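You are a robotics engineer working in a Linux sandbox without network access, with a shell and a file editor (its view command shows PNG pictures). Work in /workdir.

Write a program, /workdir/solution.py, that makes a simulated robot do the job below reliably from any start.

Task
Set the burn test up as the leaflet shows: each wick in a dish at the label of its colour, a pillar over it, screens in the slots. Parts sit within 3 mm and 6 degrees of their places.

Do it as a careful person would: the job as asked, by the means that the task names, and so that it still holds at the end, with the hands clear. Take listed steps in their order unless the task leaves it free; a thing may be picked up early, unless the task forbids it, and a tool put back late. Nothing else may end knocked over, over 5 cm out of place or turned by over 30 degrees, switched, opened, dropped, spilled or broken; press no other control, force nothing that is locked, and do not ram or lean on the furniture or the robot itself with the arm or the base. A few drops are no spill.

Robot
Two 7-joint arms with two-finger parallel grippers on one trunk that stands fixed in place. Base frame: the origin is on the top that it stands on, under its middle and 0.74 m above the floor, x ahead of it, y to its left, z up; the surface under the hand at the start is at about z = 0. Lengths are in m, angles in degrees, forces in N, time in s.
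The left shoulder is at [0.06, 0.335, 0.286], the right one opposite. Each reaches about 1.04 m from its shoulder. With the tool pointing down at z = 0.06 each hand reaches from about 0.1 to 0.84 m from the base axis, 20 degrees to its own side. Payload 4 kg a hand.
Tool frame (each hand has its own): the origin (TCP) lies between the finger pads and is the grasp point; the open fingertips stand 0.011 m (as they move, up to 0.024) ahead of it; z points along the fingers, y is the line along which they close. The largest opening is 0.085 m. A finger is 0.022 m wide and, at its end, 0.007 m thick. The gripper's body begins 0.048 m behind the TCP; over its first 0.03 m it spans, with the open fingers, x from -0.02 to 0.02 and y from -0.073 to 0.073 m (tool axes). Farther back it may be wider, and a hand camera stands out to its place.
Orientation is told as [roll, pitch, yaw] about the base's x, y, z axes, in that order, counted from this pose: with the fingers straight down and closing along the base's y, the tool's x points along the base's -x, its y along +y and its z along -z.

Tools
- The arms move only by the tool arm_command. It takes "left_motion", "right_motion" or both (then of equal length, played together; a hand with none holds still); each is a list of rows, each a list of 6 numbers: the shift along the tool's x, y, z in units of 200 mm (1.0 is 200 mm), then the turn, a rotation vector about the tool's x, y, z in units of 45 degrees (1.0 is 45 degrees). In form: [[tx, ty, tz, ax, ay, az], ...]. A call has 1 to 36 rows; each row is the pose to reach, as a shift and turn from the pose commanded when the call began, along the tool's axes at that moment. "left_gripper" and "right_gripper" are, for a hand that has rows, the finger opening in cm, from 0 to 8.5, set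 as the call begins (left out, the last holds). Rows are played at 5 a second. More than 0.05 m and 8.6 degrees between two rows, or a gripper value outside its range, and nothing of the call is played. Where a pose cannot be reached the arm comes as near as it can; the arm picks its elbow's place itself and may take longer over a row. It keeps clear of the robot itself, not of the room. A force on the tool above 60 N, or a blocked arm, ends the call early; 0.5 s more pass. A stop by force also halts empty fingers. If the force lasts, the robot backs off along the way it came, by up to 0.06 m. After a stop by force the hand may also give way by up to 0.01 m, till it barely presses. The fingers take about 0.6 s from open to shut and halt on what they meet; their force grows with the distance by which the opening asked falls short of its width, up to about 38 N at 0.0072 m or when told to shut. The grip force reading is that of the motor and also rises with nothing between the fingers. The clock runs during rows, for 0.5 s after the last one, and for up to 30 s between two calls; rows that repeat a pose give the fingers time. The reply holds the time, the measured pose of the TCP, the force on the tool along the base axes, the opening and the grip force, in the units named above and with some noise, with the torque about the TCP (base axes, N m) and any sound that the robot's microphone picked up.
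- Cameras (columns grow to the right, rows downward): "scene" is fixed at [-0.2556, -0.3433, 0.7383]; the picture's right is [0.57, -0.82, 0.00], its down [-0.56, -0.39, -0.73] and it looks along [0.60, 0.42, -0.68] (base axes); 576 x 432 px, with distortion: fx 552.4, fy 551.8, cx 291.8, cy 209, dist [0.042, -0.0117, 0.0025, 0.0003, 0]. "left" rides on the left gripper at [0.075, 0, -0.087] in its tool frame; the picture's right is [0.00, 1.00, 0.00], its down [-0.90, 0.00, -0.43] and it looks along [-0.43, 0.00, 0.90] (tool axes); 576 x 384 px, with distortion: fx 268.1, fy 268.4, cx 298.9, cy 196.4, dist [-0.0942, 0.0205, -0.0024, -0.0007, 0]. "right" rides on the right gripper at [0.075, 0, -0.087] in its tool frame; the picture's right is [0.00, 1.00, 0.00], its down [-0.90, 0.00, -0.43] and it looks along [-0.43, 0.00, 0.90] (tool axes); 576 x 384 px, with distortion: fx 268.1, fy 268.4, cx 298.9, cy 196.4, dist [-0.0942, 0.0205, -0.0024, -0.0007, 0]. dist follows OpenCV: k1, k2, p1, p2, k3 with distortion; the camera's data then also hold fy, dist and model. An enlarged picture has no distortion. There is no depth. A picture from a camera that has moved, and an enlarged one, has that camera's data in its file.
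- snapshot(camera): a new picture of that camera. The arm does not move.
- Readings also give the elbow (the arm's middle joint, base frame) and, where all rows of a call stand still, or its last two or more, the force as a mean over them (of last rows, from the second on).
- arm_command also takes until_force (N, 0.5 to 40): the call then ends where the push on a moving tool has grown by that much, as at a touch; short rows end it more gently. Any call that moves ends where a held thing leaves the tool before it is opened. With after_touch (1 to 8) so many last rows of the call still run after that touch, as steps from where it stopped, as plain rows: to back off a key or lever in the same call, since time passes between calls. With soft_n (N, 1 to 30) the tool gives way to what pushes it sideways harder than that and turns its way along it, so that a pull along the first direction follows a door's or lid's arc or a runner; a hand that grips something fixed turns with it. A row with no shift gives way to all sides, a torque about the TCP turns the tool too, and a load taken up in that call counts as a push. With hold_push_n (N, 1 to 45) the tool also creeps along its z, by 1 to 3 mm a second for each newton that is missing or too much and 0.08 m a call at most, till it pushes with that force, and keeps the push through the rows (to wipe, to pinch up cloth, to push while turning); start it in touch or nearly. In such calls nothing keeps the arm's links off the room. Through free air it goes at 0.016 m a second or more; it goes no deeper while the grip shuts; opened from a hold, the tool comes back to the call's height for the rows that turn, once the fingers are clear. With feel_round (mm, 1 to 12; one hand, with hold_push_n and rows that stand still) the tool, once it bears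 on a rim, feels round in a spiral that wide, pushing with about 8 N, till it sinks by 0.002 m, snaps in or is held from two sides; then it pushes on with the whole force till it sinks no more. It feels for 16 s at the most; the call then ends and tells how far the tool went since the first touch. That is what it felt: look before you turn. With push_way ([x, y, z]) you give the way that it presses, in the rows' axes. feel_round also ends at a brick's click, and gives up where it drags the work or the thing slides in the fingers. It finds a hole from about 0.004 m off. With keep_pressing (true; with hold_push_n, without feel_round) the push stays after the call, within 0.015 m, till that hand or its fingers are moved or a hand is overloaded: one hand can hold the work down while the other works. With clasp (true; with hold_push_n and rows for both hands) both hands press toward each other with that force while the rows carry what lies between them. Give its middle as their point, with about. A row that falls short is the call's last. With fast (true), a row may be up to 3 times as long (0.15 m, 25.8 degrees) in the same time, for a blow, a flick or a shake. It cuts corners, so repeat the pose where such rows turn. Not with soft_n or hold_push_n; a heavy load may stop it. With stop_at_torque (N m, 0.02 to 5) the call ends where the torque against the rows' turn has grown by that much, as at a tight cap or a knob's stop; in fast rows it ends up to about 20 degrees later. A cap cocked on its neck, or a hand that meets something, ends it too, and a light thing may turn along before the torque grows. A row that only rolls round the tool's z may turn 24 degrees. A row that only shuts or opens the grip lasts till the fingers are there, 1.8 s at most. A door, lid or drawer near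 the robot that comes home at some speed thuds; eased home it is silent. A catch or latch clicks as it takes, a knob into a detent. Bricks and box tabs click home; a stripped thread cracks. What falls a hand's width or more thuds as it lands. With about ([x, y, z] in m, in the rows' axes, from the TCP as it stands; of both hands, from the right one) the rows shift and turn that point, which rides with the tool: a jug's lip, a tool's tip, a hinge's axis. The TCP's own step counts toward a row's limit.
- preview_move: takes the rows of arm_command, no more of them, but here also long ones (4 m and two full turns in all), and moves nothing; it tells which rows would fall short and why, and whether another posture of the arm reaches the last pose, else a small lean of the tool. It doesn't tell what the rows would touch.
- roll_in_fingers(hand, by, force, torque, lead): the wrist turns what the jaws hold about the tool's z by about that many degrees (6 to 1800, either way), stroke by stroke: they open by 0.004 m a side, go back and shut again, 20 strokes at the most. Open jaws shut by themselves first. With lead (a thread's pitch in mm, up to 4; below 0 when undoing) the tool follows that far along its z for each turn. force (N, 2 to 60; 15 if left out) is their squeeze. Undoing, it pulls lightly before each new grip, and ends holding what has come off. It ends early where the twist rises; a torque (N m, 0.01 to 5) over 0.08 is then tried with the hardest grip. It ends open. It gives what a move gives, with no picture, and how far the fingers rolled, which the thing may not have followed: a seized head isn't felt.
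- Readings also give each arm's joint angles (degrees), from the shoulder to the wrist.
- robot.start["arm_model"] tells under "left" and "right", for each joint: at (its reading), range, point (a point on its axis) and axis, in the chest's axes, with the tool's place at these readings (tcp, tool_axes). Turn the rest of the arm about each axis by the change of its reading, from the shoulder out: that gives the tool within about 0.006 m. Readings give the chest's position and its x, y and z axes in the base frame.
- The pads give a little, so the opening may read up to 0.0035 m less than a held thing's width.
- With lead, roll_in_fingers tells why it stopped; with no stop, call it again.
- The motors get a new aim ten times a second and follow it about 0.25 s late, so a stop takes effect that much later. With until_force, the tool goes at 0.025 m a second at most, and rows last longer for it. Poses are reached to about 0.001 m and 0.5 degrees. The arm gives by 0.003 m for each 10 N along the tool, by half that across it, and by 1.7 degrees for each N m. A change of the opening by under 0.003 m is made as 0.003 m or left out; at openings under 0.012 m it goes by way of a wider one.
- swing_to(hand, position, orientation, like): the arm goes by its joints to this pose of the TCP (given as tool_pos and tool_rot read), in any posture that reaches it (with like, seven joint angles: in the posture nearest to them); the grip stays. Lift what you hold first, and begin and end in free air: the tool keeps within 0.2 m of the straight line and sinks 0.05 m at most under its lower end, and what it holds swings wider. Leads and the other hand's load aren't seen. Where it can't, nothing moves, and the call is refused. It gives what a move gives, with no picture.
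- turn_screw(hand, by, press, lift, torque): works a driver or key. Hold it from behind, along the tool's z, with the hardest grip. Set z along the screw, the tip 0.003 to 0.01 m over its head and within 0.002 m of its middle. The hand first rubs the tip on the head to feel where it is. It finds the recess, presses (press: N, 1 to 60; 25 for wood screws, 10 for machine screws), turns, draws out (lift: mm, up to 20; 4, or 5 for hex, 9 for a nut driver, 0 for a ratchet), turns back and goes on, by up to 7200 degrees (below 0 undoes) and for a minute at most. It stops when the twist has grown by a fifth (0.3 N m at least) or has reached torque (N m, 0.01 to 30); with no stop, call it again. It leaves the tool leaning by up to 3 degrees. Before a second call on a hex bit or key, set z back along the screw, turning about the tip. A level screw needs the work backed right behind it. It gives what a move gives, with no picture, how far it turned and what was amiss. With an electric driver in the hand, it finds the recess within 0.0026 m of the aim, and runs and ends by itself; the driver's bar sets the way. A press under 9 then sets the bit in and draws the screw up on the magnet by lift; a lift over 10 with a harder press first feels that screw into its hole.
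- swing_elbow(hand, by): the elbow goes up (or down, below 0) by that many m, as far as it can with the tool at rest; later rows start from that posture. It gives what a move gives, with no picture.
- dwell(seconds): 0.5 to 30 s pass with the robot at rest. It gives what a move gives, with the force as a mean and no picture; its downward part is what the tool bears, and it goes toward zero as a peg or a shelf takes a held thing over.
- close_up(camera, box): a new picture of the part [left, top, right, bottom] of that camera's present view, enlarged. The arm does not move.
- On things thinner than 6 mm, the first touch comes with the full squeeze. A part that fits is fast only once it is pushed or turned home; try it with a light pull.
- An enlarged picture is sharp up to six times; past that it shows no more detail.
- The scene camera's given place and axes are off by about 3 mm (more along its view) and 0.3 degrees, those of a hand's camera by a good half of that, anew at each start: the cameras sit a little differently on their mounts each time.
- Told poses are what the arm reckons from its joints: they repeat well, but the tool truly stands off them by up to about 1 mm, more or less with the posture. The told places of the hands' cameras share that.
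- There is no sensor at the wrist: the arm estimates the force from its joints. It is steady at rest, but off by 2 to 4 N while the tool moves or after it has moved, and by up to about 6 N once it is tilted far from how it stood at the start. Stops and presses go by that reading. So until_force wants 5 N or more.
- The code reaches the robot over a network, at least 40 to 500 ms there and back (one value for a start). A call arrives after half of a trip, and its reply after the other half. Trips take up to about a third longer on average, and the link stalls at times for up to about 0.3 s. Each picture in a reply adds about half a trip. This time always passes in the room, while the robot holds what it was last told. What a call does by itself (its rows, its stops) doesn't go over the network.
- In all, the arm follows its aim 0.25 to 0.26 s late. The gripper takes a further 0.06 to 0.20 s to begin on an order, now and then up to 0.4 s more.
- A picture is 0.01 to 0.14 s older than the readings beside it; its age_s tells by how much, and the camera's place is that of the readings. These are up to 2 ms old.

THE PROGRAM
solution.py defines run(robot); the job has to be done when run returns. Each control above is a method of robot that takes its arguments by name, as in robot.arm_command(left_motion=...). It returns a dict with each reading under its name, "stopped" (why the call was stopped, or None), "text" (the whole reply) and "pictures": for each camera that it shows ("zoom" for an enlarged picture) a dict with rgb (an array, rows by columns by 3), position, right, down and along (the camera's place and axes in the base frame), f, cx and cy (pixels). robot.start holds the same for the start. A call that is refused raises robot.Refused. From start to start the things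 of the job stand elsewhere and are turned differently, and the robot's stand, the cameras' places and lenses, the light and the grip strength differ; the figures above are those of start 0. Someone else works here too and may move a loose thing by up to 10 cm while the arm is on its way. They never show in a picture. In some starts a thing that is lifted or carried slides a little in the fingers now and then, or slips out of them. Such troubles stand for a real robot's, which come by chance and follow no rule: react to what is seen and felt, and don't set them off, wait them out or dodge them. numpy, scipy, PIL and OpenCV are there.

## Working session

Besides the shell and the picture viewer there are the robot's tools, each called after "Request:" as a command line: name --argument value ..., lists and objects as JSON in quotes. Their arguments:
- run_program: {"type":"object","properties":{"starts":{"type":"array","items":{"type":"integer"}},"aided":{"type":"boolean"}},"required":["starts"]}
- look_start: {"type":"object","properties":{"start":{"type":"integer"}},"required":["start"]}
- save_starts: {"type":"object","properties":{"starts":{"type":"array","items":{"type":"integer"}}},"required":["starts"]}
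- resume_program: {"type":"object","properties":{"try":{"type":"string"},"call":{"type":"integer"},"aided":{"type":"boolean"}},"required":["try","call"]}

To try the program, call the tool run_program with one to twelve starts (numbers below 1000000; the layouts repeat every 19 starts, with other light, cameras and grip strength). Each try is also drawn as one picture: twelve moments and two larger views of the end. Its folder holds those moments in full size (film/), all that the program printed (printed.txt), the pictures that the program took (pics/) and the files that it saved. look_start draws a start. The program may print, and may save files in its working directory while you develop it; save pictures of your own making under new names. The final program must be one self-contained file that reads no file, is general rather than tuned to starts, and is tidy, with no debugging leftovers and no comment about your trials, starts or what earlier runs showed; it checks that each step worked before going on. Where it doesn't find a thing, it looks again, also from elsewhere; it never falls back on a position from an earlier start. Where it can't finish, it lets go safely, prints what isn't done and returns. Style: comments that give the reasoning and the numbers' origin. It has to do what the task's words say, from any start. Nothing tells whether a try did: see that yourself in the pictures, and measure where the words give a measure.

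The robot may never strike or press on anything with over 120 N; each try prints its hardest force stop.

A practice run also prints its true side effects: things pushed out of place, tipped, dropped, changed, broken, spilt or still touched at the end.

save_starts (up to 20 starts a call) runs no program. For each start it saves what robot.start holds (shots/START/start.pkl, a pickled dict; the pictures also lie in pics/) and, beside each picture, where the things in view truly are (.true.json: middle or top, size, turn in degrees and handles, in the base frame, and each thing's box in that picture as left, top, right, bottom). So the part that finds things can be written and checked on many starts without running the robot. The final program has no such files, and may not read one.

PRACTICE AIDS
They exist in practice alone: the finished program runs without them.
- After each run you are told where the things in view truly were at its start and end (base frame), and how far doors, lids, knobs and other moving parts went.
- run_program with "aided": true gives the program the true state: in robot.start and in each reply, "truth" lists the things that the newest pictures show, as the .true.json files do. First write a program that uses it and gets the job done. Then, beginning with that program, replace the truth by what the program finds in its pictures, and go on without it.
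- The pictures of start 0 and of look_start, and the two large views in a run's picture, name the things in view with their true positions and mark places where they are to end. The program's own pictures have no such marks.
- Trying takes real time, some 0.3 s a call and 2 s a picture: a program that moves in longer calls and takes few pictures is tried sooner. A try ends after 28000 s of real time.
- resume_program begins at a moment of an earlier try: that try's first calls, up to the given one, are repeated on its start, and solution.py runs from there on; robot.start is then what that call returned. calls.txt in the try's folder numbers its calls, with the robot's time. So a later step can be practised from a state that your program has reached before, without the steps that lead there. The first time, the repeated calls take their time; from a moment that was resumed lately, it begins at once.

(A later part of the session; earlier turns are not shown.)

View /workdir/view/scenes0.png

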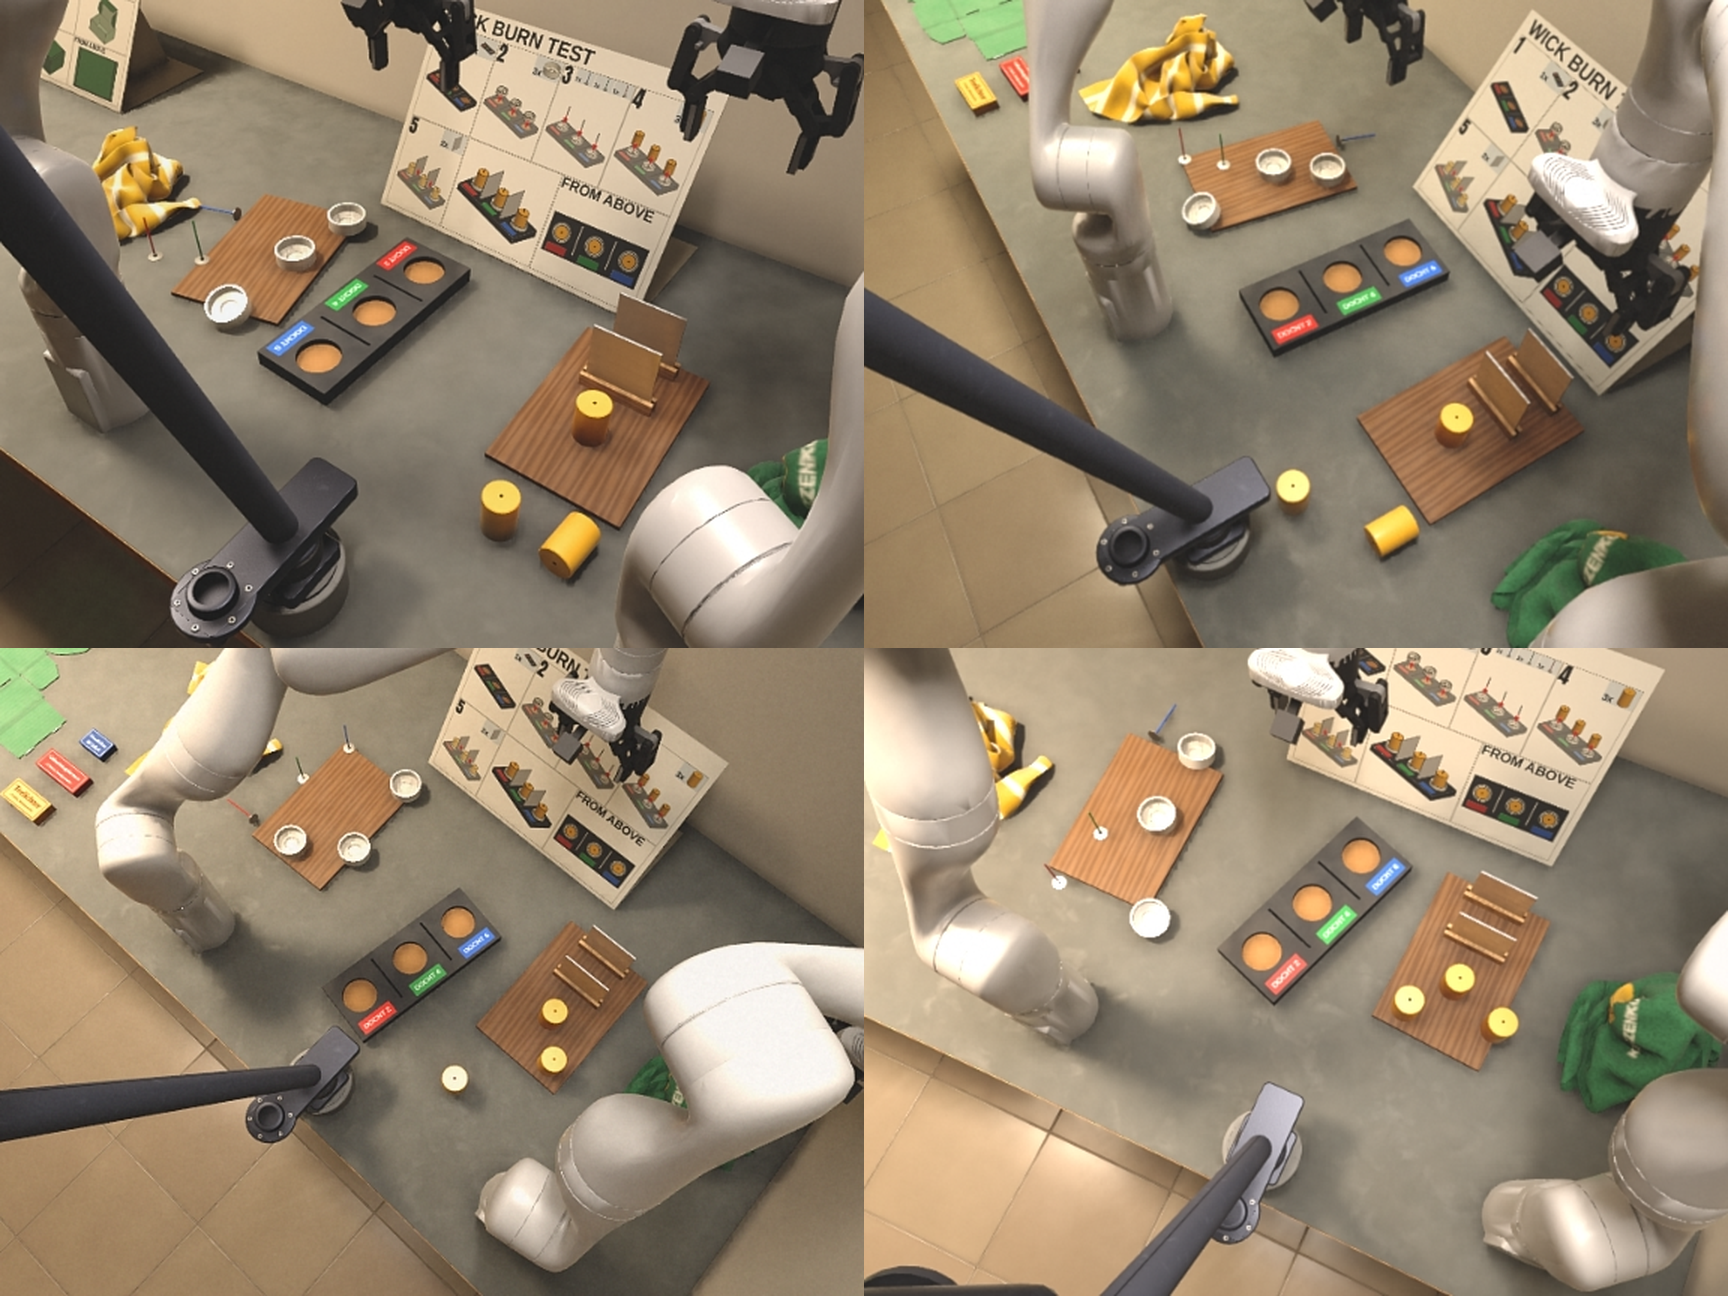

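View /workdir/view/scenes1.png

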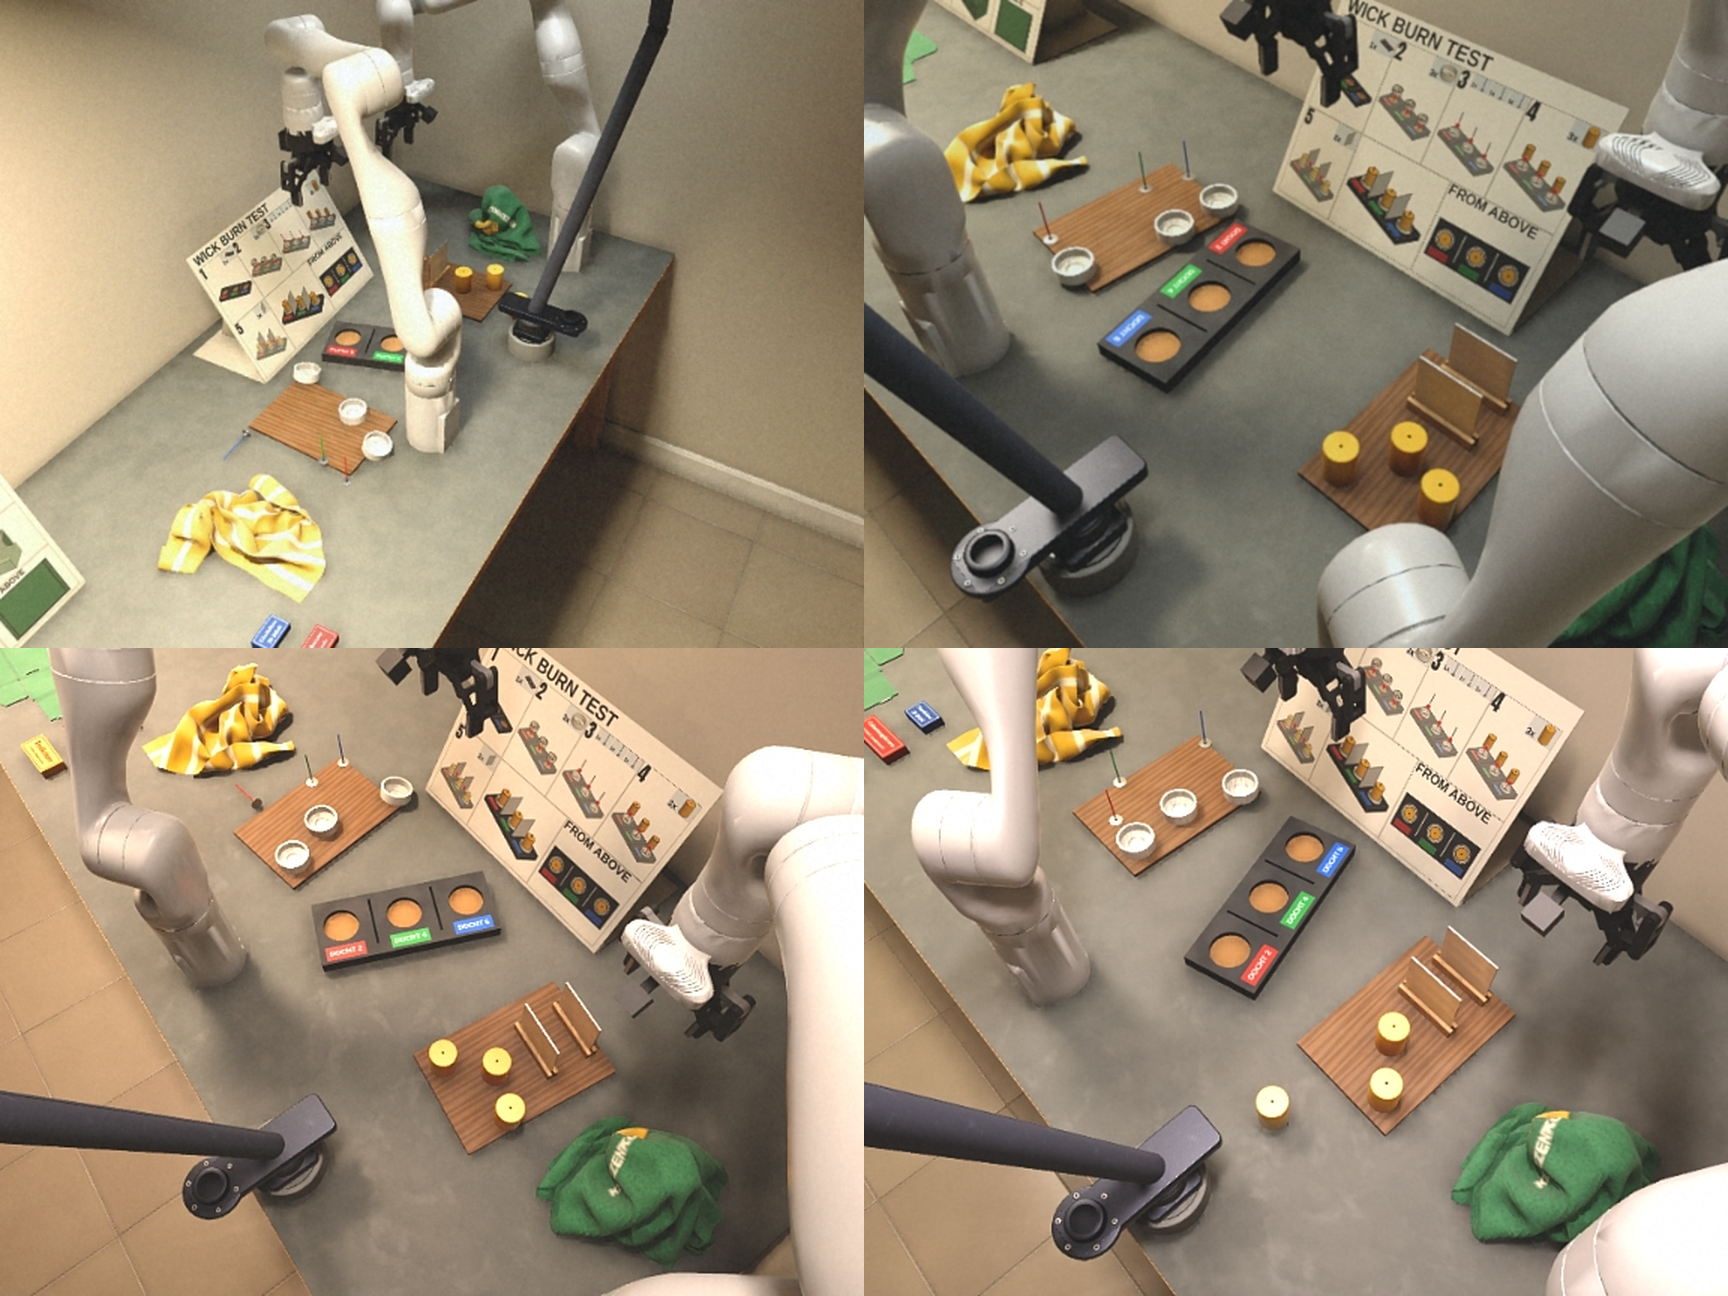

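View /workdir/view/scenes2.png

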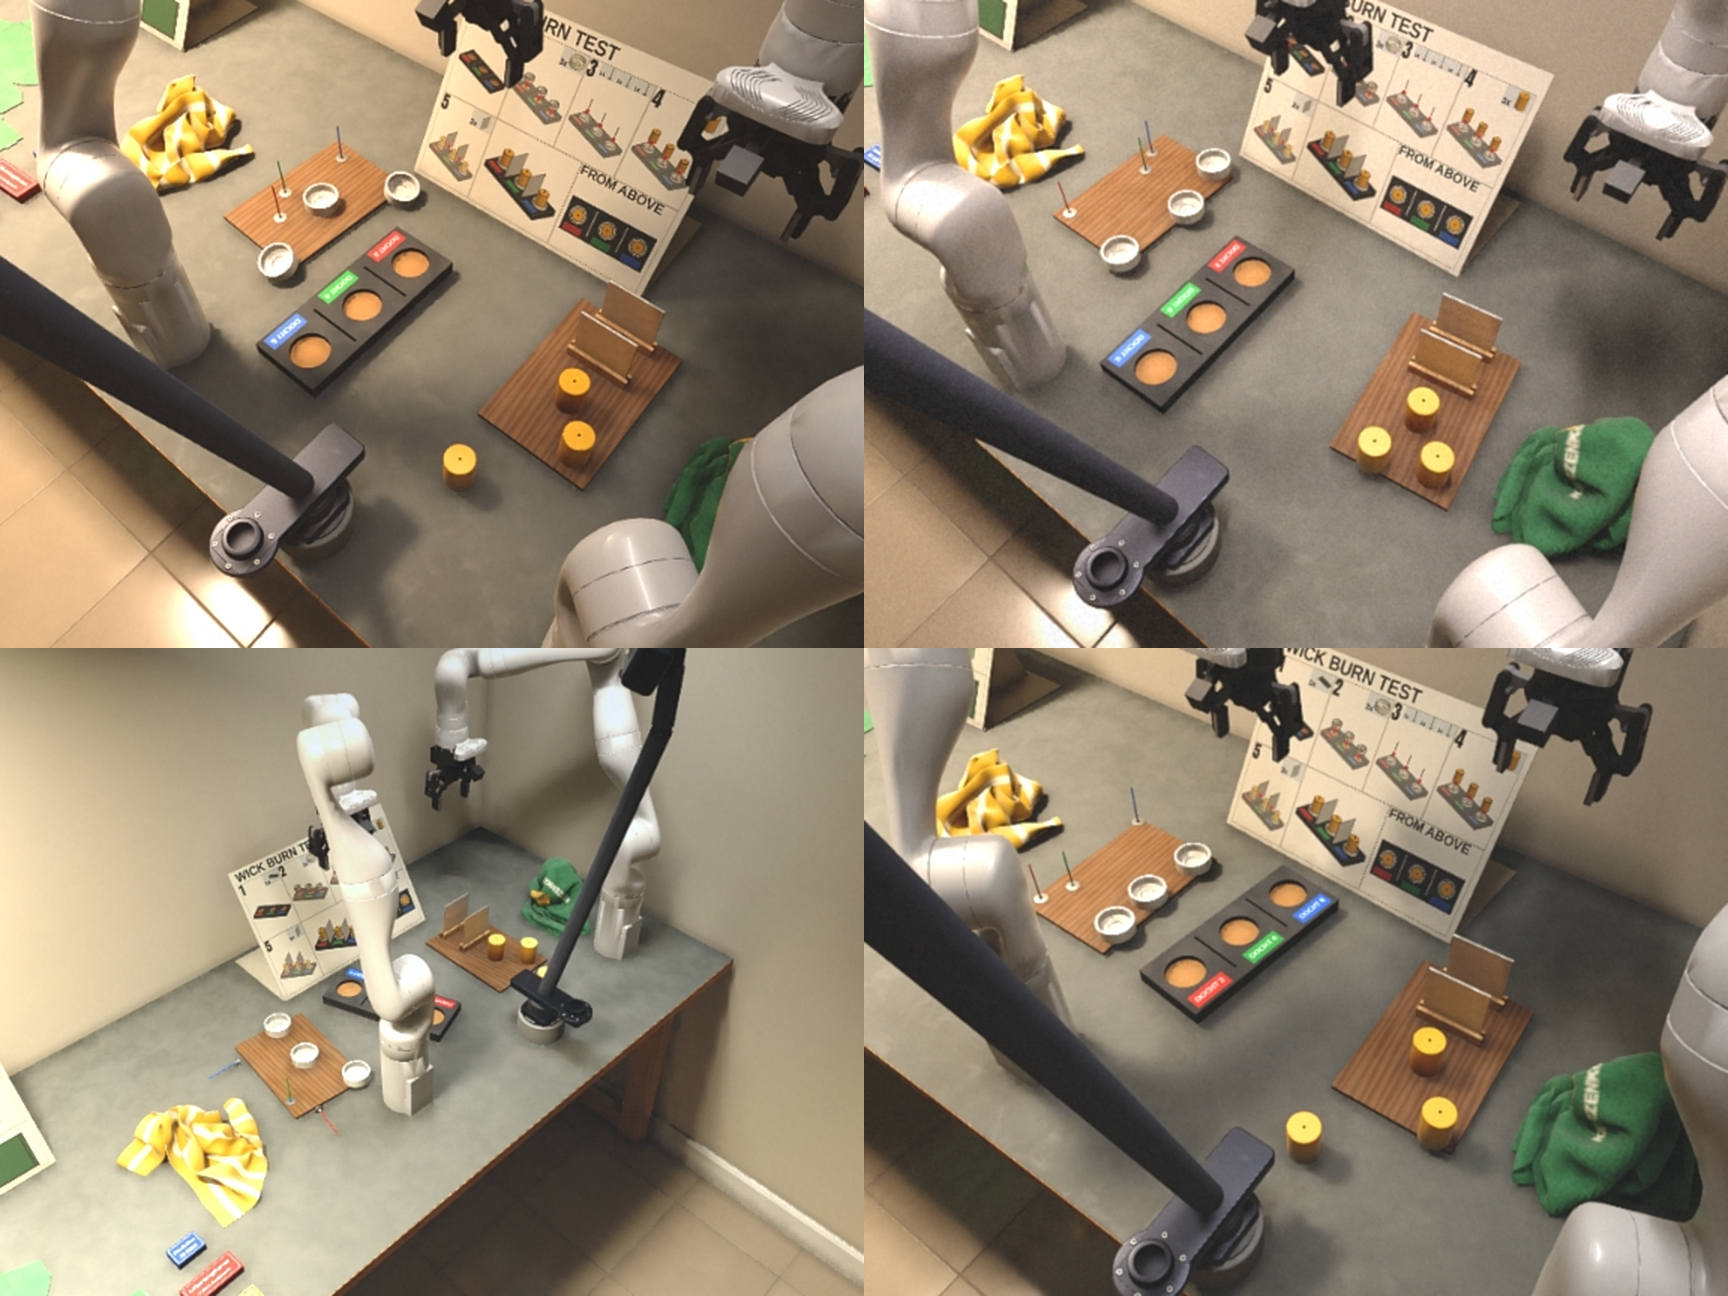

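```bash
cd /workdir; python3 -c "
import json,pickle
for s in range(19):
    T={}
    for c in ['scene','left','right']:
        for t in json.load(open(f'shots/{s}/pics/000_{c}.true.json'))['things']:
            T[(t['name'],tuple(t['centre']))]=t
    d=pickle.load(open(f'shots/{s}/start.pkl','rb'))
    print('--',s,d['left_tool_pos'],d['left_tool_rot'],d['right_tool_pos'],d['right_tool_rot'],d['chest position'], d['pictures']['scene']['position'])
    for k in sorted(T):
        t=T[k]
        print('  ',t['name'][:12],[int(round(1000*x)) for x in t['centre']],t.get('yaw'),t.get('tilt'), end=';')
    print()
"
```

```text
-- 0 [0.4278, 0.1688, 0.3048] [0.0, 0.0, 0.0] [0.4161, -0.1956, 0.3478] [0.0, 0.0, 0.1] [-0.0, -0.0, 0.2857] [-0.2556 -0.3433  0.7383]
   blue test wi [378, 495, 8] 17.0 93;   burn test le [620, 99, 133] -92.0 0;   burn test sl [328, 170, 12] 177.0 0;   dish board [349, 362, 5] -77.0 0;   draught scre [384, -145, 57] -90.0 2;   draught scre [449, -145, 57] -90.0 2;   drip dish [231, 321, 18] 84.0 20;   drip dish [358, 323, 19] -77.0 0;   drip dish [458, 316, 19] 89.0 0;   green t-shir [344, -393, 36] None None;   green test w [283, 426, 43] 118.0 0;   red test wic [258, 494, 34] -123.0 0;   screen board [350, -145, 14] -90.0 0;   test pillar [167, -122, 26] 101.0 0;   test pillar [179, -195, 19] 84.0 90;   test pillar [318, -145, 35] -90.0 0;
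-- 1 [0.4303, 0.3329, 0.2858] [-0.1, -0.1, 0.1] [0.3683, -0.074, 0.3348] [0.0, 0.1, 0.2] [-0.0001, 0.0001, 0.2858] [-0.0386 -0.2736  0.8894]
   blue test wi [507, 455, 5] -71.0 97;   burn test le [617, 109, 133] -91.0 0;   burn test sl [327, 214, 12] -4.0 0;   dish board [342, 461, 5] -99.0 0;   draught scre [382, -46, 57] -91.0 2;   draught scre [447, -47, 57] -91.0 2;   drip dish [213, 436, 18] -26.0 21;   drip dish [352, 460, 19] -166.0 0;   drip dish [420, 408, 19] -99.0 0;   green t-shir [344, -293, 36] None None;   green test w [289, 511, 43] -72.0 0;   red test wic [242, 553, 43] 35.0 0;   screen board [349, -46, 14] -91.0 0;   test pillar [106, -14, 26] 132.0 0;   test pillar [182, -108, 19] -92.0 90;   test pillar [317, -45, 35] -91.0 0;
-- 2 [0.5429, -0.0237, 0.3092] [-0.1, 0.0, 0.1] [0.443, -0.4747, 0.2676] [0.0, 0.0, 0.1] [0.0, -0.0001, 0.2858] [ 0.0084 -0.2309  1.1185]
   blue test wi [456, 385, 43] 102.0 0;   burn test le [627, 51, 133] -90.0 0;   burn test sl [235, 26, 12] -10.0 0;   draught scre [380, -197, 57] -90.0 2;   draught scre [445, -197, 57] -90.0 2;   drip dish [254, 324, 19] 130.0 0;   drip dish [316, 235, 19] -93.0 0;   drip dish [464, 253, 19] 97.0 0;   green t-shir [344, -443, 36] None None;   green test w [361, 406, 34] -165.0 0;   red test wic [243, 442, 5] 31.0 97;   screen board [346, -197, 14] -90.0 0;   test pillar [137, -151, 26] 150.0 0;   test pillar [256, -242, 35] -90.0 0;   test pillar [314, -197, 35] -90.0 0;
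-- 3 [0.442, 0.1263, 0.2924] [0.0, 0.0, 0.0] [0.4552, -0.3755, 0.3517] [0.0, 0.0, 0.1] [0.0, 0.0001, 0.2859] [-0.023  -0.0622  1.0648]
   blue test wi [516, 408, 5] 118.0 97;   burn test le [629, 2, 133] -90.0 0;   burn test sl [331, 73, 12] -20.0 0;   dish board [351, 369, 5] -91.0 0;   draught scre [371, -149, 57] -94.0 2;   draught scre [436, -153, 57] -94.0 2;   drip dish [220, 278, 16] -114.0 13;   drip dish [363, 340, 19] 72.0 0;   drip dish [483, 337, 16] -121.0 15;   green t-shir [344, -393, 36] None None;   green test w [308, 406, 43] 41.0 0;   red test wic [218, 427, 34] -144.0 0;   screen board [337, -146, 14] -94.0 0;   test pillar [251, -95, 35] -94.0 0;   test pillar [273, -216, 35] -171.0 0;   test pillar [305, -144, 35] -94.0 0;
-- 4 [0.4334, 0.1542, 0.3415] [0.1, 0.0, 0.0] [0.4292, -0.1658, 0.289] [-0.1, 0.0, -0.1] [0.0001, -0.0002, 0.2857] [-0.5245  1.3398  1.2546]
   blue test wi [364, 541, 5] 28.0 97;   burn test le [522, 169, 133] -89.0 0;   burn test sl [247, 166, 12] -161.0 0;   draught scre [284, -95, 57] -90.0 2;   draught scre [349, -95, 57] -90.0 2;   drip dish [125, 419, 17] -170.0 17;   drip dish [213, 368, 19] 121.0 0;   drip dish [359, 320, 17] -136.0 16;   green t-shir [244, -343, 36] None None;   green test w [196, 491, 43] -176.0 0;   red test wic [135, 505, 34] 155.0 0;   screen board [250, -95, 14] -90.0 0;   test pillar [71, -81, 26] 30.0 0;   test pillar [160, -140, 35] -90.0 0;   test pillar [218, -95, 35] -90.0 0;
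-- 5 [0.441, 0.129, 0.2954] [0.0, 0.0, 0.0] [0.4706, -0.2711, 0.2522] [0.0, 0.0, 0.2] [-0.0, 0.0, 0.2859] [-0.1237 -0.4192  0.7801]
   blue test wi [463, 386, 43] 16.0 0;   burn test le [631, 65, 133] -90.0 0;   burn test sl [309, 172, 12] -170.0 0;   dish board [343, 364, 5] -95.0 0;   draught scre [364, -169, 57] -89.0 2;   draught scre [429, -167, 57] -89.0 2;   drip dish [224, 339, 19] 157.0 0;   drip dish [367, 302, 19] 74.0 0;   drip dish [449, 301, 19] -177.0 0;   green t-shir [344, -393, 36] None None;   green test w [400, 410, 43] -35.0 0;   red test wic [237, 417, 43] -118.0 0;   screen board [331, -170, 14] -89.0 0;   test pillar [240, -127, 35] -89.0 0;   test pillar [275, -229, 35] -56.0 0;   test pillar [299, -170, 35] -89.0 0;
-- 6 [0.4674, 0.278, 0.315] [0.1, 0.1, 0.1] [0.4321, -0.157, 0.2567] [0.0, 0.0, 0.0] [0.0, 0.0002, 0.2859] [ 0.0609 -0.248   0.9203]
   blue test wi [431, 545, 43] 125.0 0;   burn test le [622, 206, 133] -87.0 0;   burn test sl [333, 209, 12] -23.0 0;   dish board [328, 464, 5] -81.0 0;   draught scre [358, -76, 57] -98.0 2;   draught scre [422, -85, 57] -98.0 2;   drip dish [250, 412, 19] -81.0 0;   drip dish [327, 447, 19] 92.0 0;   drip dish [468, 429, 16] -79.0 15;   green t-shir [344, -293, 36] None None;   green test w [363, 538, 43] -141.0 0;   red test wic [256, 587, 6] -174.0 97;   screen board [324, -72, 14] -98.0 0;   test pillar [241, -15, 35] -98.0 0;   test pillar [267, -127, 35] -51.0 0;   test pillar [292, -68, 35] -98.0 0;
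-- 7 [0.4708, 0.2716, 0.2443] [0.0, 0.0, 0.1] [0.4415, -0.1283, 0.2641] [0.0, 0.0, 0.1] [0.0, -0.0, 0.2857] [-0.0148 -0.2432  0.8887]
   blue test wi [467, 520, 43] 124.0 0;   burn test le [630, 250, 133] -89.0 0;   burn test sl [347, 213, 12] 18.0 0;   dish board [350, 465, 5] -90.0 0;   draught scre [384, -45, 57] -90.0 2;   draught scre [449, -45, 57] -90.0 2;   drip dish [265, 425, 19] -90.0 0;   drip dish [351, 435, 19] 22.0 0;   drip dish [445, 404, 19] 25.0 0;   green t-shir [344, -293, 36] None None;   green test w [317, 543, 43] 145.0 0;   red test wic [269, 485, 43] -139.0 0;   screen board [350, -45, 14] -90.0 0;   test pillar [148, -15, 26] 126.0 0;   test pillar [260, -90, 35] -90.0 0;   test pillar [318, -45, 35] -90.0 0;
-- 8 [0.4452, 0.1165, 0.3312] [0.0, -0.1, 0.1] [0.4025, -0.2226, 0.3527] [0.0, 0.0, 0.0] [0.0001, 0.0, 0.2859] [-0.149  -0.3195  0.8532]
   blue test wi [459, 399, 43] -127.0 0;   burn test le [613, 82, 133] -90.0 0;   burn test sl [254, 167, 12] 179.0 0;   dish board [364, 365, 5] -94.0 0;   draught scre [381, -145, 57] -90.0 2;   draught scre [446, -146, 57] -90.0 2;   drip dish [235, 310, 18] 43.0 19;   drip dish [364, 349, 19] -89.0 0;   drip dish [462, 270, 17] 84.0 17;   green t-shir [344, -393, 36] None None;   green test w [345, 413, 43] -59.0 0;   red test wic [302, 379, 43] -99.0 0;   screen board [348, -145, 14] -90.0 0;   test pillar [148, -98, 26] 26.0 0;   test pillar [257, -190, 35] -90.0 0;   test pillar [316, -145, 35] -90.0 0;
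-- 9 [0.4364, 0.1462, 0.3154] [0.0, -0.1, 0.1] [0.4985, -0.2168, 0.2842] [0.0, -0.1, 0.0] [-0.0, 0.0001, 0.2858] [-0.1475 -0.2953  0.8645]
   blue test wi [445, 483, 43] 82.0 0;   burn test le [630, 160, 133] -90.0 0;   burn test sl [246, 188, 12] -179.0 0;   dish board [369, 424, 5] -91.0 0;   draught scre [364, -126, 57] -83.0 2;   draught scre [428, -117, 57] -83.0 2;   drip dish [255, 357, 19] -69.0 0;   drip dish [383, 346, 19] -79.0 0;   drip dish [479, 377, 19] 36.0 0;   green t-shir [344, -343, 36] None None;   green test w [410, 463, 43] 105.0 0;   red test wic [269, 487, 43] -31.0 0;   screen board [331, -130, 14] -83.0 0;   test pillar [218, -118, 35] -119.0 0;   test pillar [247, -186, 35] -83.0 0;   test pillar [299, -134, 35] -83.0 0;
-- 10 [0.4309, 0.1607, 0.3027] [0.0, 0.0, 0.1] [0.4967, -0.221, 0.2557] [0.1, -0.1, 0.0] [-0.0, 0.0001, 0.2856] [-0.7963  1.0806  1.3132]
   blue test wi [360, 550, 5] 2.0 97;   burn test le [533, 131, 133] -90.0 0;   burn test sl [266, 184, 12] 20.0 0;   dish board [270, 431, 5] -96.0 0;   draught scre [284, -95, 57] -90.0 2;   draught scre [349, -95, 57] -90.0 2;   drip dish [156, 375, 19] 134.0 0;   drip dish [266, 418, 19] -7.0 0;   drip dish [374, 405, 19] -121.0 0;   green t-shir [244, -343, 36] None None;   green test w [198, 506, 43] -94.0 0;   red test wic [111, 483, 5] 54.0 97;   screen board [250, -95, 14] -90.0 0;   test pillar [73, -99, 26] 62.0 0;   test pillar [160, -140, 35] -90.0 0;   test pillar [218, -95, 35] -90.0 0;
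-- 11 [0.4572, 0.294, 0.2483] [0.0, 0.0, 0.0] [0.4523, -0.0845, 0.3539] [0.0, 0.0, -0.1] [0.0001, 0.0, 0.2859] [-0.2124 -0.2561  0.8204]
   blue test wi [450, 529, 43] -21.0 0;   burn test le [617, 200, 133] -94.0 0;   burn test sl [345, 233, 12] -7.0 0;   dish board [337, 453, 5] -91.0 0;   draught scre [375, -72, 57] -88.0 2;   draught scre [440, -70, 57] -88.0 2;   drip dish [257, 390, 19] -110.0 0;   drip dish [331, 397, 19] 92.0 0;   drip dish [424, 391, 19] -103.0 0;   green t-shir [344, -293, 36] None None;   green test w [285, 506, 43] 122.0 0;   red test wic [239, 524, 43] 63.0 0;   screen board [342, -73, 14] -88.0 0;   test pillar [136, -16, 26] 146.0 0;   test pillar [232, -129, 35] 156.0 0;   test pillar [310, -74, 35] -88.0 0;
-- 12 [0.537, 0.0851, 0.3043] [0.0, 0.0, 0.0] [0.5041, -0.3401, 0.2642] [0.0, 0.0, 0.1] [0.0, 0.0001, 0.2858] [-0.3117  0.9775  1.0547]
   blue test wi [399, 445, 43] 89.0 0;   burn test le [615, 184, 133] -87.0 0;   burn test sl [313, 108, 12] 92.0 0;   draught scre [384, -145, 57] -90.0 2;   draught scre [449, -145, 57] -90.0 2;   drip dish [214, 344, 19] -172.0 22;   drip dish [338, 322, 19] -86.0 0;   drip dish [416, 355, 19] 85.0 0;   green t-shir [344, -393, 36] None None;   green test w [333, 407, 43] -86.0 0;   red test wic [262, 485, 5] 1.0 97;   screen board [350, -145, 14] -90.0 0;   test pillar [89, -98, 26] -116.0 0;   test pillar [260, -190, 35] -90.0 0;   test pillar [318, -145, 35] -90.0 0;
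-- 13 [0.5182, 0.277, 0.2624] [-0.2, 0.0, 0.2] [0.4512, -0.0891, 0.2866] [0.1, -0.1, 0.1] [0.0001, -0.0, 0.2856] [0.0518 1.0274 0.61  ]
   blue test wi [469, 535, 43] -16.0 0;   burn test le [628, 156, 133] -91.0 0;   burn test sl [314, 212, 12] 174.0 0;   dish board [350, 465, 5] -90.0 0;   draught scre [384, -45, 57] -90.0 2;   draught scre [449, -45, 57] -90.0 2;   drip dish [265, 425, 19] -90.0 0;   drip dish [350, 425, 19] -90.0 0;   drip dish [484, 440, 16] 152.0 14;   green t-shir [344, -293, 36] None None;   green test w [337, 591, 5] -5.0 97;   red test wic [186, 501, 5] 82.0 97;   screen board [350, -45, 14] -90.0 0;   test pillar [147, -45, 26] 60.0 0;   test pillar [260, -90, 35] -90.0 0;   test pillar [318, -45, 35] -90.0 0;
-- 14 [0.4139, 0.2, 0.3035] [0.0, 0.0, 0.0] [0.4361, -0.1465, 0.2604] [0.0, 0.0, 0.0] [-0.0001, -0.0001, 0.2858] [-0.3906  1.4003  1.0215]
   blue test wi [431, 475, 43] 98.0 0;   burn test le [625, 170, 133] -89.0 0;   burn test sl [316, 161, 12] -20.0 0;   dish board [338, 415, 5] -91.0 0;   draught scre [384, -95, 57] -90.0 2;   draught scre [449, -95, 57] -90.0 2;   drip dish [254, 393, 19] -131.0 0;   drip dish [338, 375, 19] -91.0 0;   drip dish [473, 366, 16] -63.0 13;   green t-shir [344, -343, 36] None None;   green test w [372, 436, 43] -163.0 0;   red test wic [281, 484, 43] 90.0 0;   screen board [350, -95, 14] -90.0 0;   test pillar [183, -146, 19] -91.0 90;   test pillar [318, -95, 35] -90.0 0;
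-- 15 [0.4546, 0.298, 0.3534] [0.0, 0.0, 0.1] [0.435, -0.1498, 0.3013] [0.0, 0.0, 0.0] [0.0001, 0.0, 0.2856] [-0.0126 -0.2854  0.867 ]
   blue test wi [464, 514, 43] -72.0 0;   burn test le [613, 189, 133] -91.0 0;   burn test sl [252, 214, 12] -68.0 0;   dish board [356, 471, 5] -93.0 0;   draught scre [381, -87, 57] -93.0 2;   draught scre [446, -90, 57] -93.0 2;   drip dish [269, 435, 19] -93.0 0;   drip dish [354, 431, 19] -93.0 0;   drip dish [467, 450, 19] 5.0 0;   green t-shir [344, -293, 36] None None;   green test w [403, 600, 5] 178.0 97;   red test wic [280, 497, 43] 53.0 0;   screen board [348, -86, 14] -93.0 0;   test pillar [185, -55, 19] -94.0 90;   test pillar [256, -126, 35] -93.0 0;   test pillar [316, -84, 35] -93.0 0;
-- 16 [0.4983, 0.2171, 0.286] [0.0, 0.0, 0.1] [0.4416, -0.1275, 0.3121] [0.1, 0.0, 0.1] [-0.0001, -0.0, 0.2858] [-0.1534 -0.2451  0.8759]
   blue test wi [468, 454, 43] -36.0 0;   burn test le [603, 195, 133] -89.0 0;   burn test sl [337, 202, 12] 170.0 0;   dish board [350, 415, 5] -90.0 0;   draught scre [382, -117, 57] -92.0 2;   draught scre [447, -119, 57] -92.0 2;   drip dish [247, 323, 16] -87.0 15;   drip dish [349, 354, 19] -52.0 0;   drip dish [444, 397, 19] 171.0 0;   green t-shir [344, -343, 36] None None;   green test w [344, 486, 43] -177.0 0;   red test wic [276, 430, 43] -54.0 0;   screen board [348, -115, 14] -92.0 0;   test pillar [150, -62, 26] 108.0 0;   test pillar [178, -167, 19] -95.0 90;   test pillar [316, -114, 35] -92.0 0;
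-- 17 [0.4597, 0.2896, 0.2487] [0.0, 0.0, 0.0] [0.4375, -0.1411, 0.3279] [0.0, 0.0, 0.1] [-0.0, 0.0001, 0.2859] [-0.1109 -0.2951  0.8507]
   blue test wi [406, 440, 43] -133.0 0;   burn test le [579, 184, 133] -90.0 0;   burn test sl [259, 163, 12] 168.0 0;   dish board [307, 445, 5] -97.0 0;   draught scre [331, -26, 57] -89.0 2;   draught scre [396, -24, 57] -89.0 2;   drip dish [207, 434, 19] 174.0 0;   drip dish [302, 405, 19] -97.0 0;   drip dish [381, 377, 19] 28.0 0;   green t-shir [294, -293, 36] None None;   green test w [323, 456, 43] -118.0 0;   red test wic [258, 488, 43] -81.0 0;   screen board [297, -27, 14] -89.0 0;   test pillar [128, 1, 19] 85.0 90;   test pillar [236, -97, 35] -121.0 0;   test pillar [265, -27, 35] -89.0 0;
-- 18 [0.4426, 0.1244, 0.2577] [0.0, 0.0, 0.0] [0.4645, -0.3901, 0.327] [0.0, -0.1, 0.1] [-0.0, 0.0001, 0.2858] [0.0606 0.0328 1.1299]
   blue test wi [513, 443, 5] -87.0 97;   burn test le [606, 155, 133] -86.0 0;   burn test sl [236, 119, 12] -125.0 0;   dish board [350, 365, 5] -90.0 0;   draught scre [381, -159, 57] -88.0 2;   draught scre [446, -156, 57] -88.0 2;   drip dish [219, 330, 16] -2.0 15;   drip dish [350, 325, 19] -90.0 0;   drip dish [435, 325, 19] -90.0 0;   green t-shir [344, -393, 36] None None;   green test w [416, 419, 43] -1.0 0;   red test wic [275, 392, 43] -104.0 0;   screen board [347, -161, 14] -88.0 0;   test pillar [177, -222, 19] -88.0 90;   test pillar [256, -120, 35] -88.0 0;   test pillar [291, -183, 35] -120.0 0;
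```

View /workdir/view/scenes3.png

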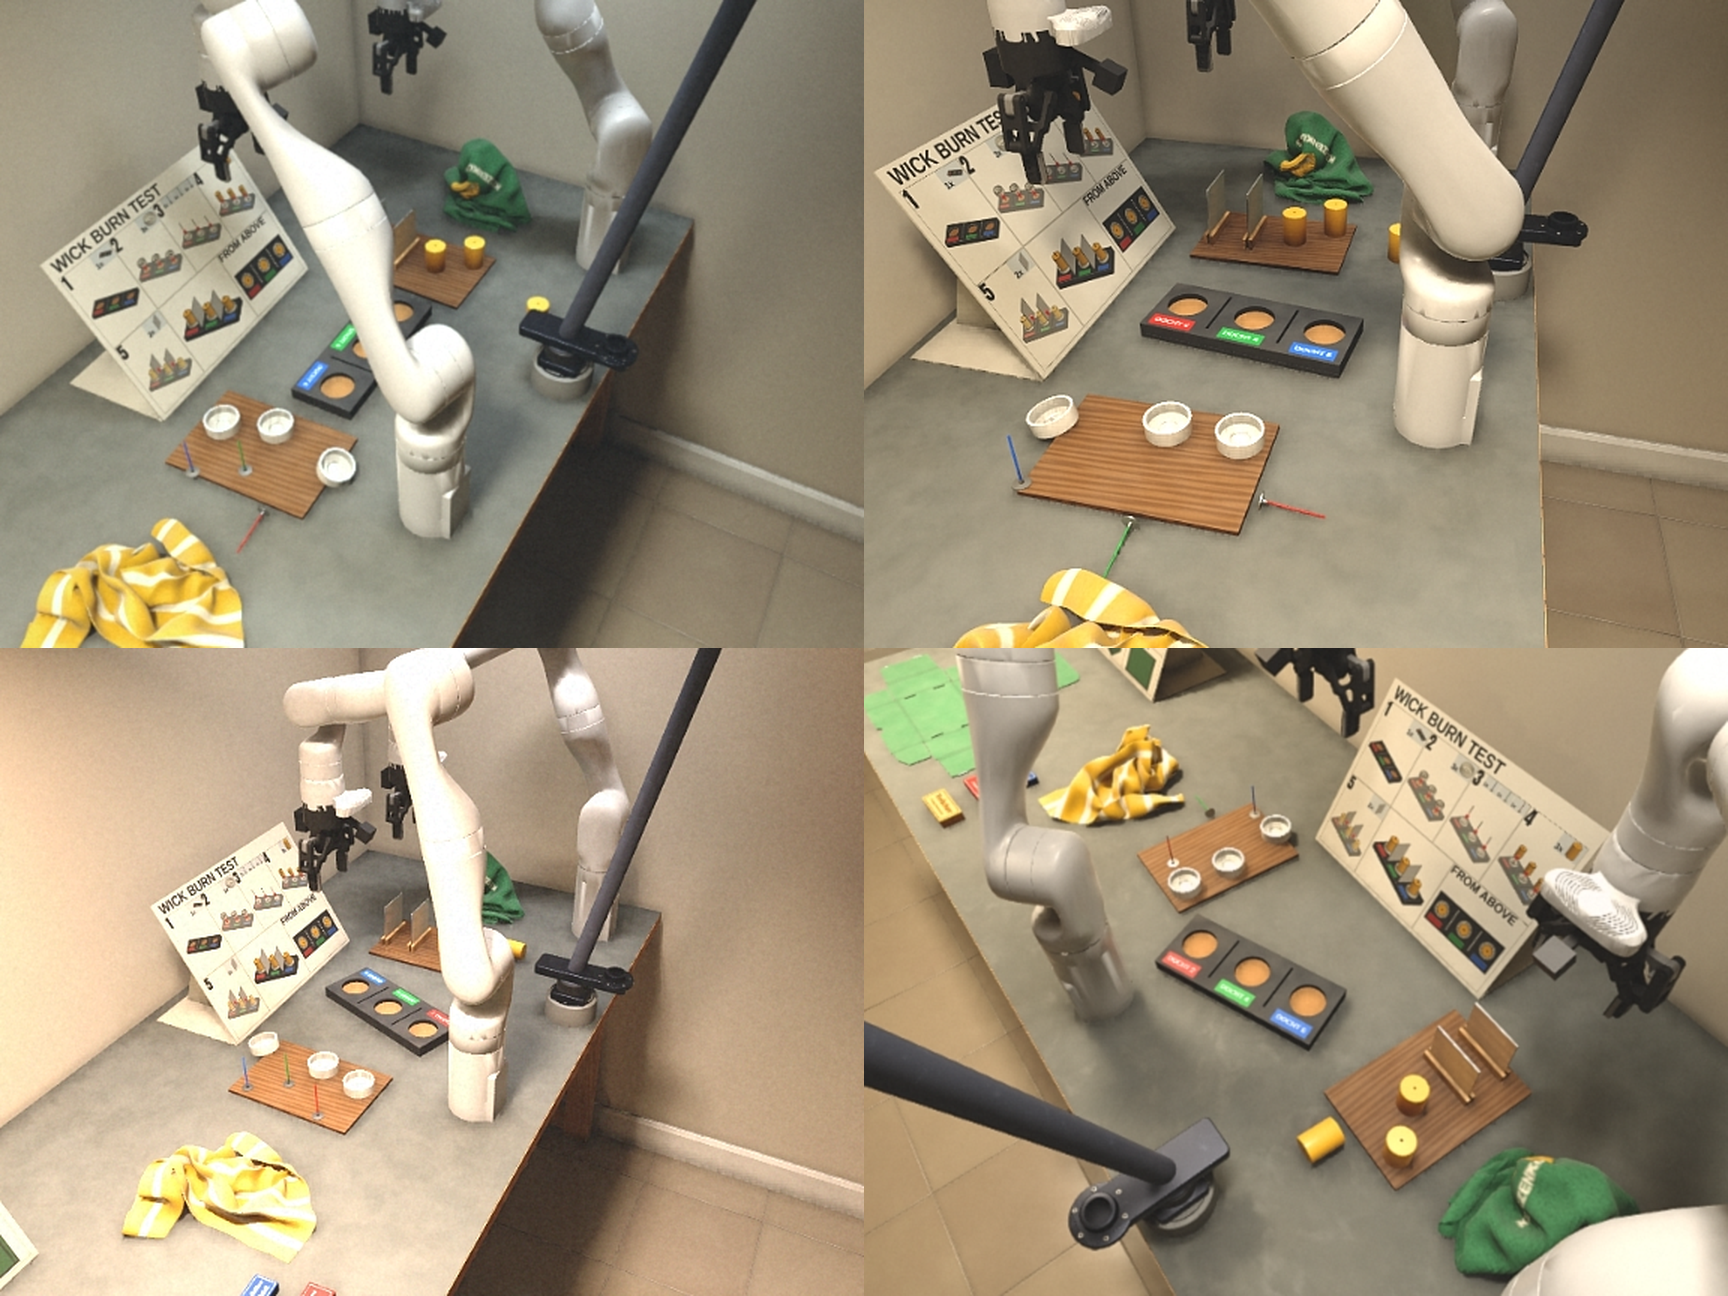

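View /workdir/view/scenes4.png

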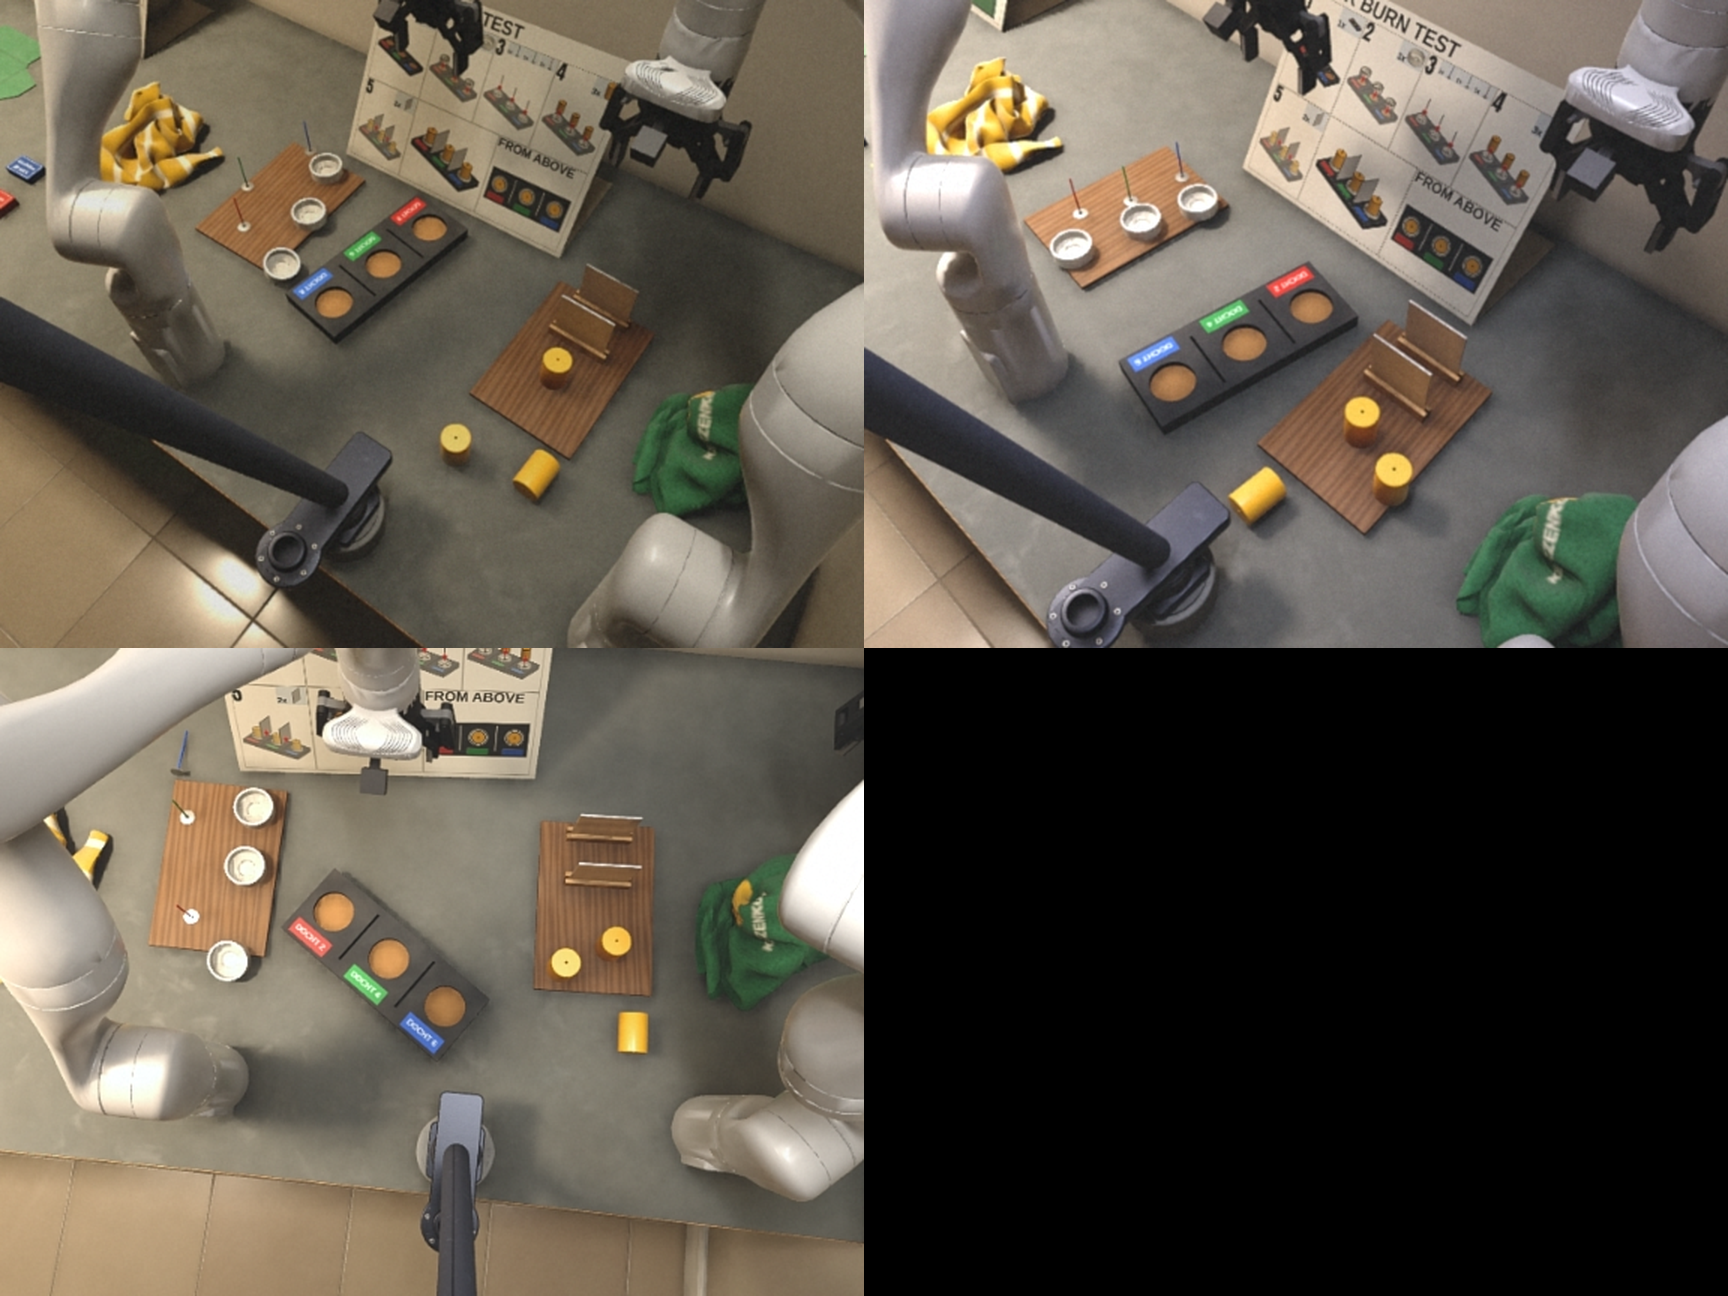

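Request:
look_start --start 7

```text
clock: 0.0
left_tool_pos: [0.4708, 0.2716, 0.2443]
left_tool_rot: [0.0, 0.0, 0.1]
left_contact_force: [0.0, 0.0, 0.0]
left_torque: [0.0, 0.0, 0.0]
left_finger_gap: 0.0851
left_grip_force: 0.1
left_joint angles: [137.8, -52.0, 83.5, 98.5, 51.5, 89.8, 121.4]
left_elbow: [0.31, 0.5421, 0.5502]
right_tool_pos: [0.4415, -0.1283, 0.2641]
right_tool_rot: [0.0, 0.0, 0.1]
right_contact_force: [0.0, 0.0, 0.0]
right_torque: [0.0, 0.0, 0.0]
right_finger_gap: 0.0851
right_grip_force: 0.1
right_joint angles: [1.6, 23.4, -37.7, 90.5, 14.8, 71.1, 138.2]
right_elbow: [0.2239, -0.332, 0.6739]
chest position: [0.0, -0.0, 0.2857]
chest axes: [[1.0, 0.0004, 0.0], [-0.0004, 1.0, 0.0], [0.0, 0.0, 1.0]]
pictures: runs/002_start7/pics/000_scene.png, runs/002_start7/pics/000_right.png, runs/002_start7/pics/000_left.png
```

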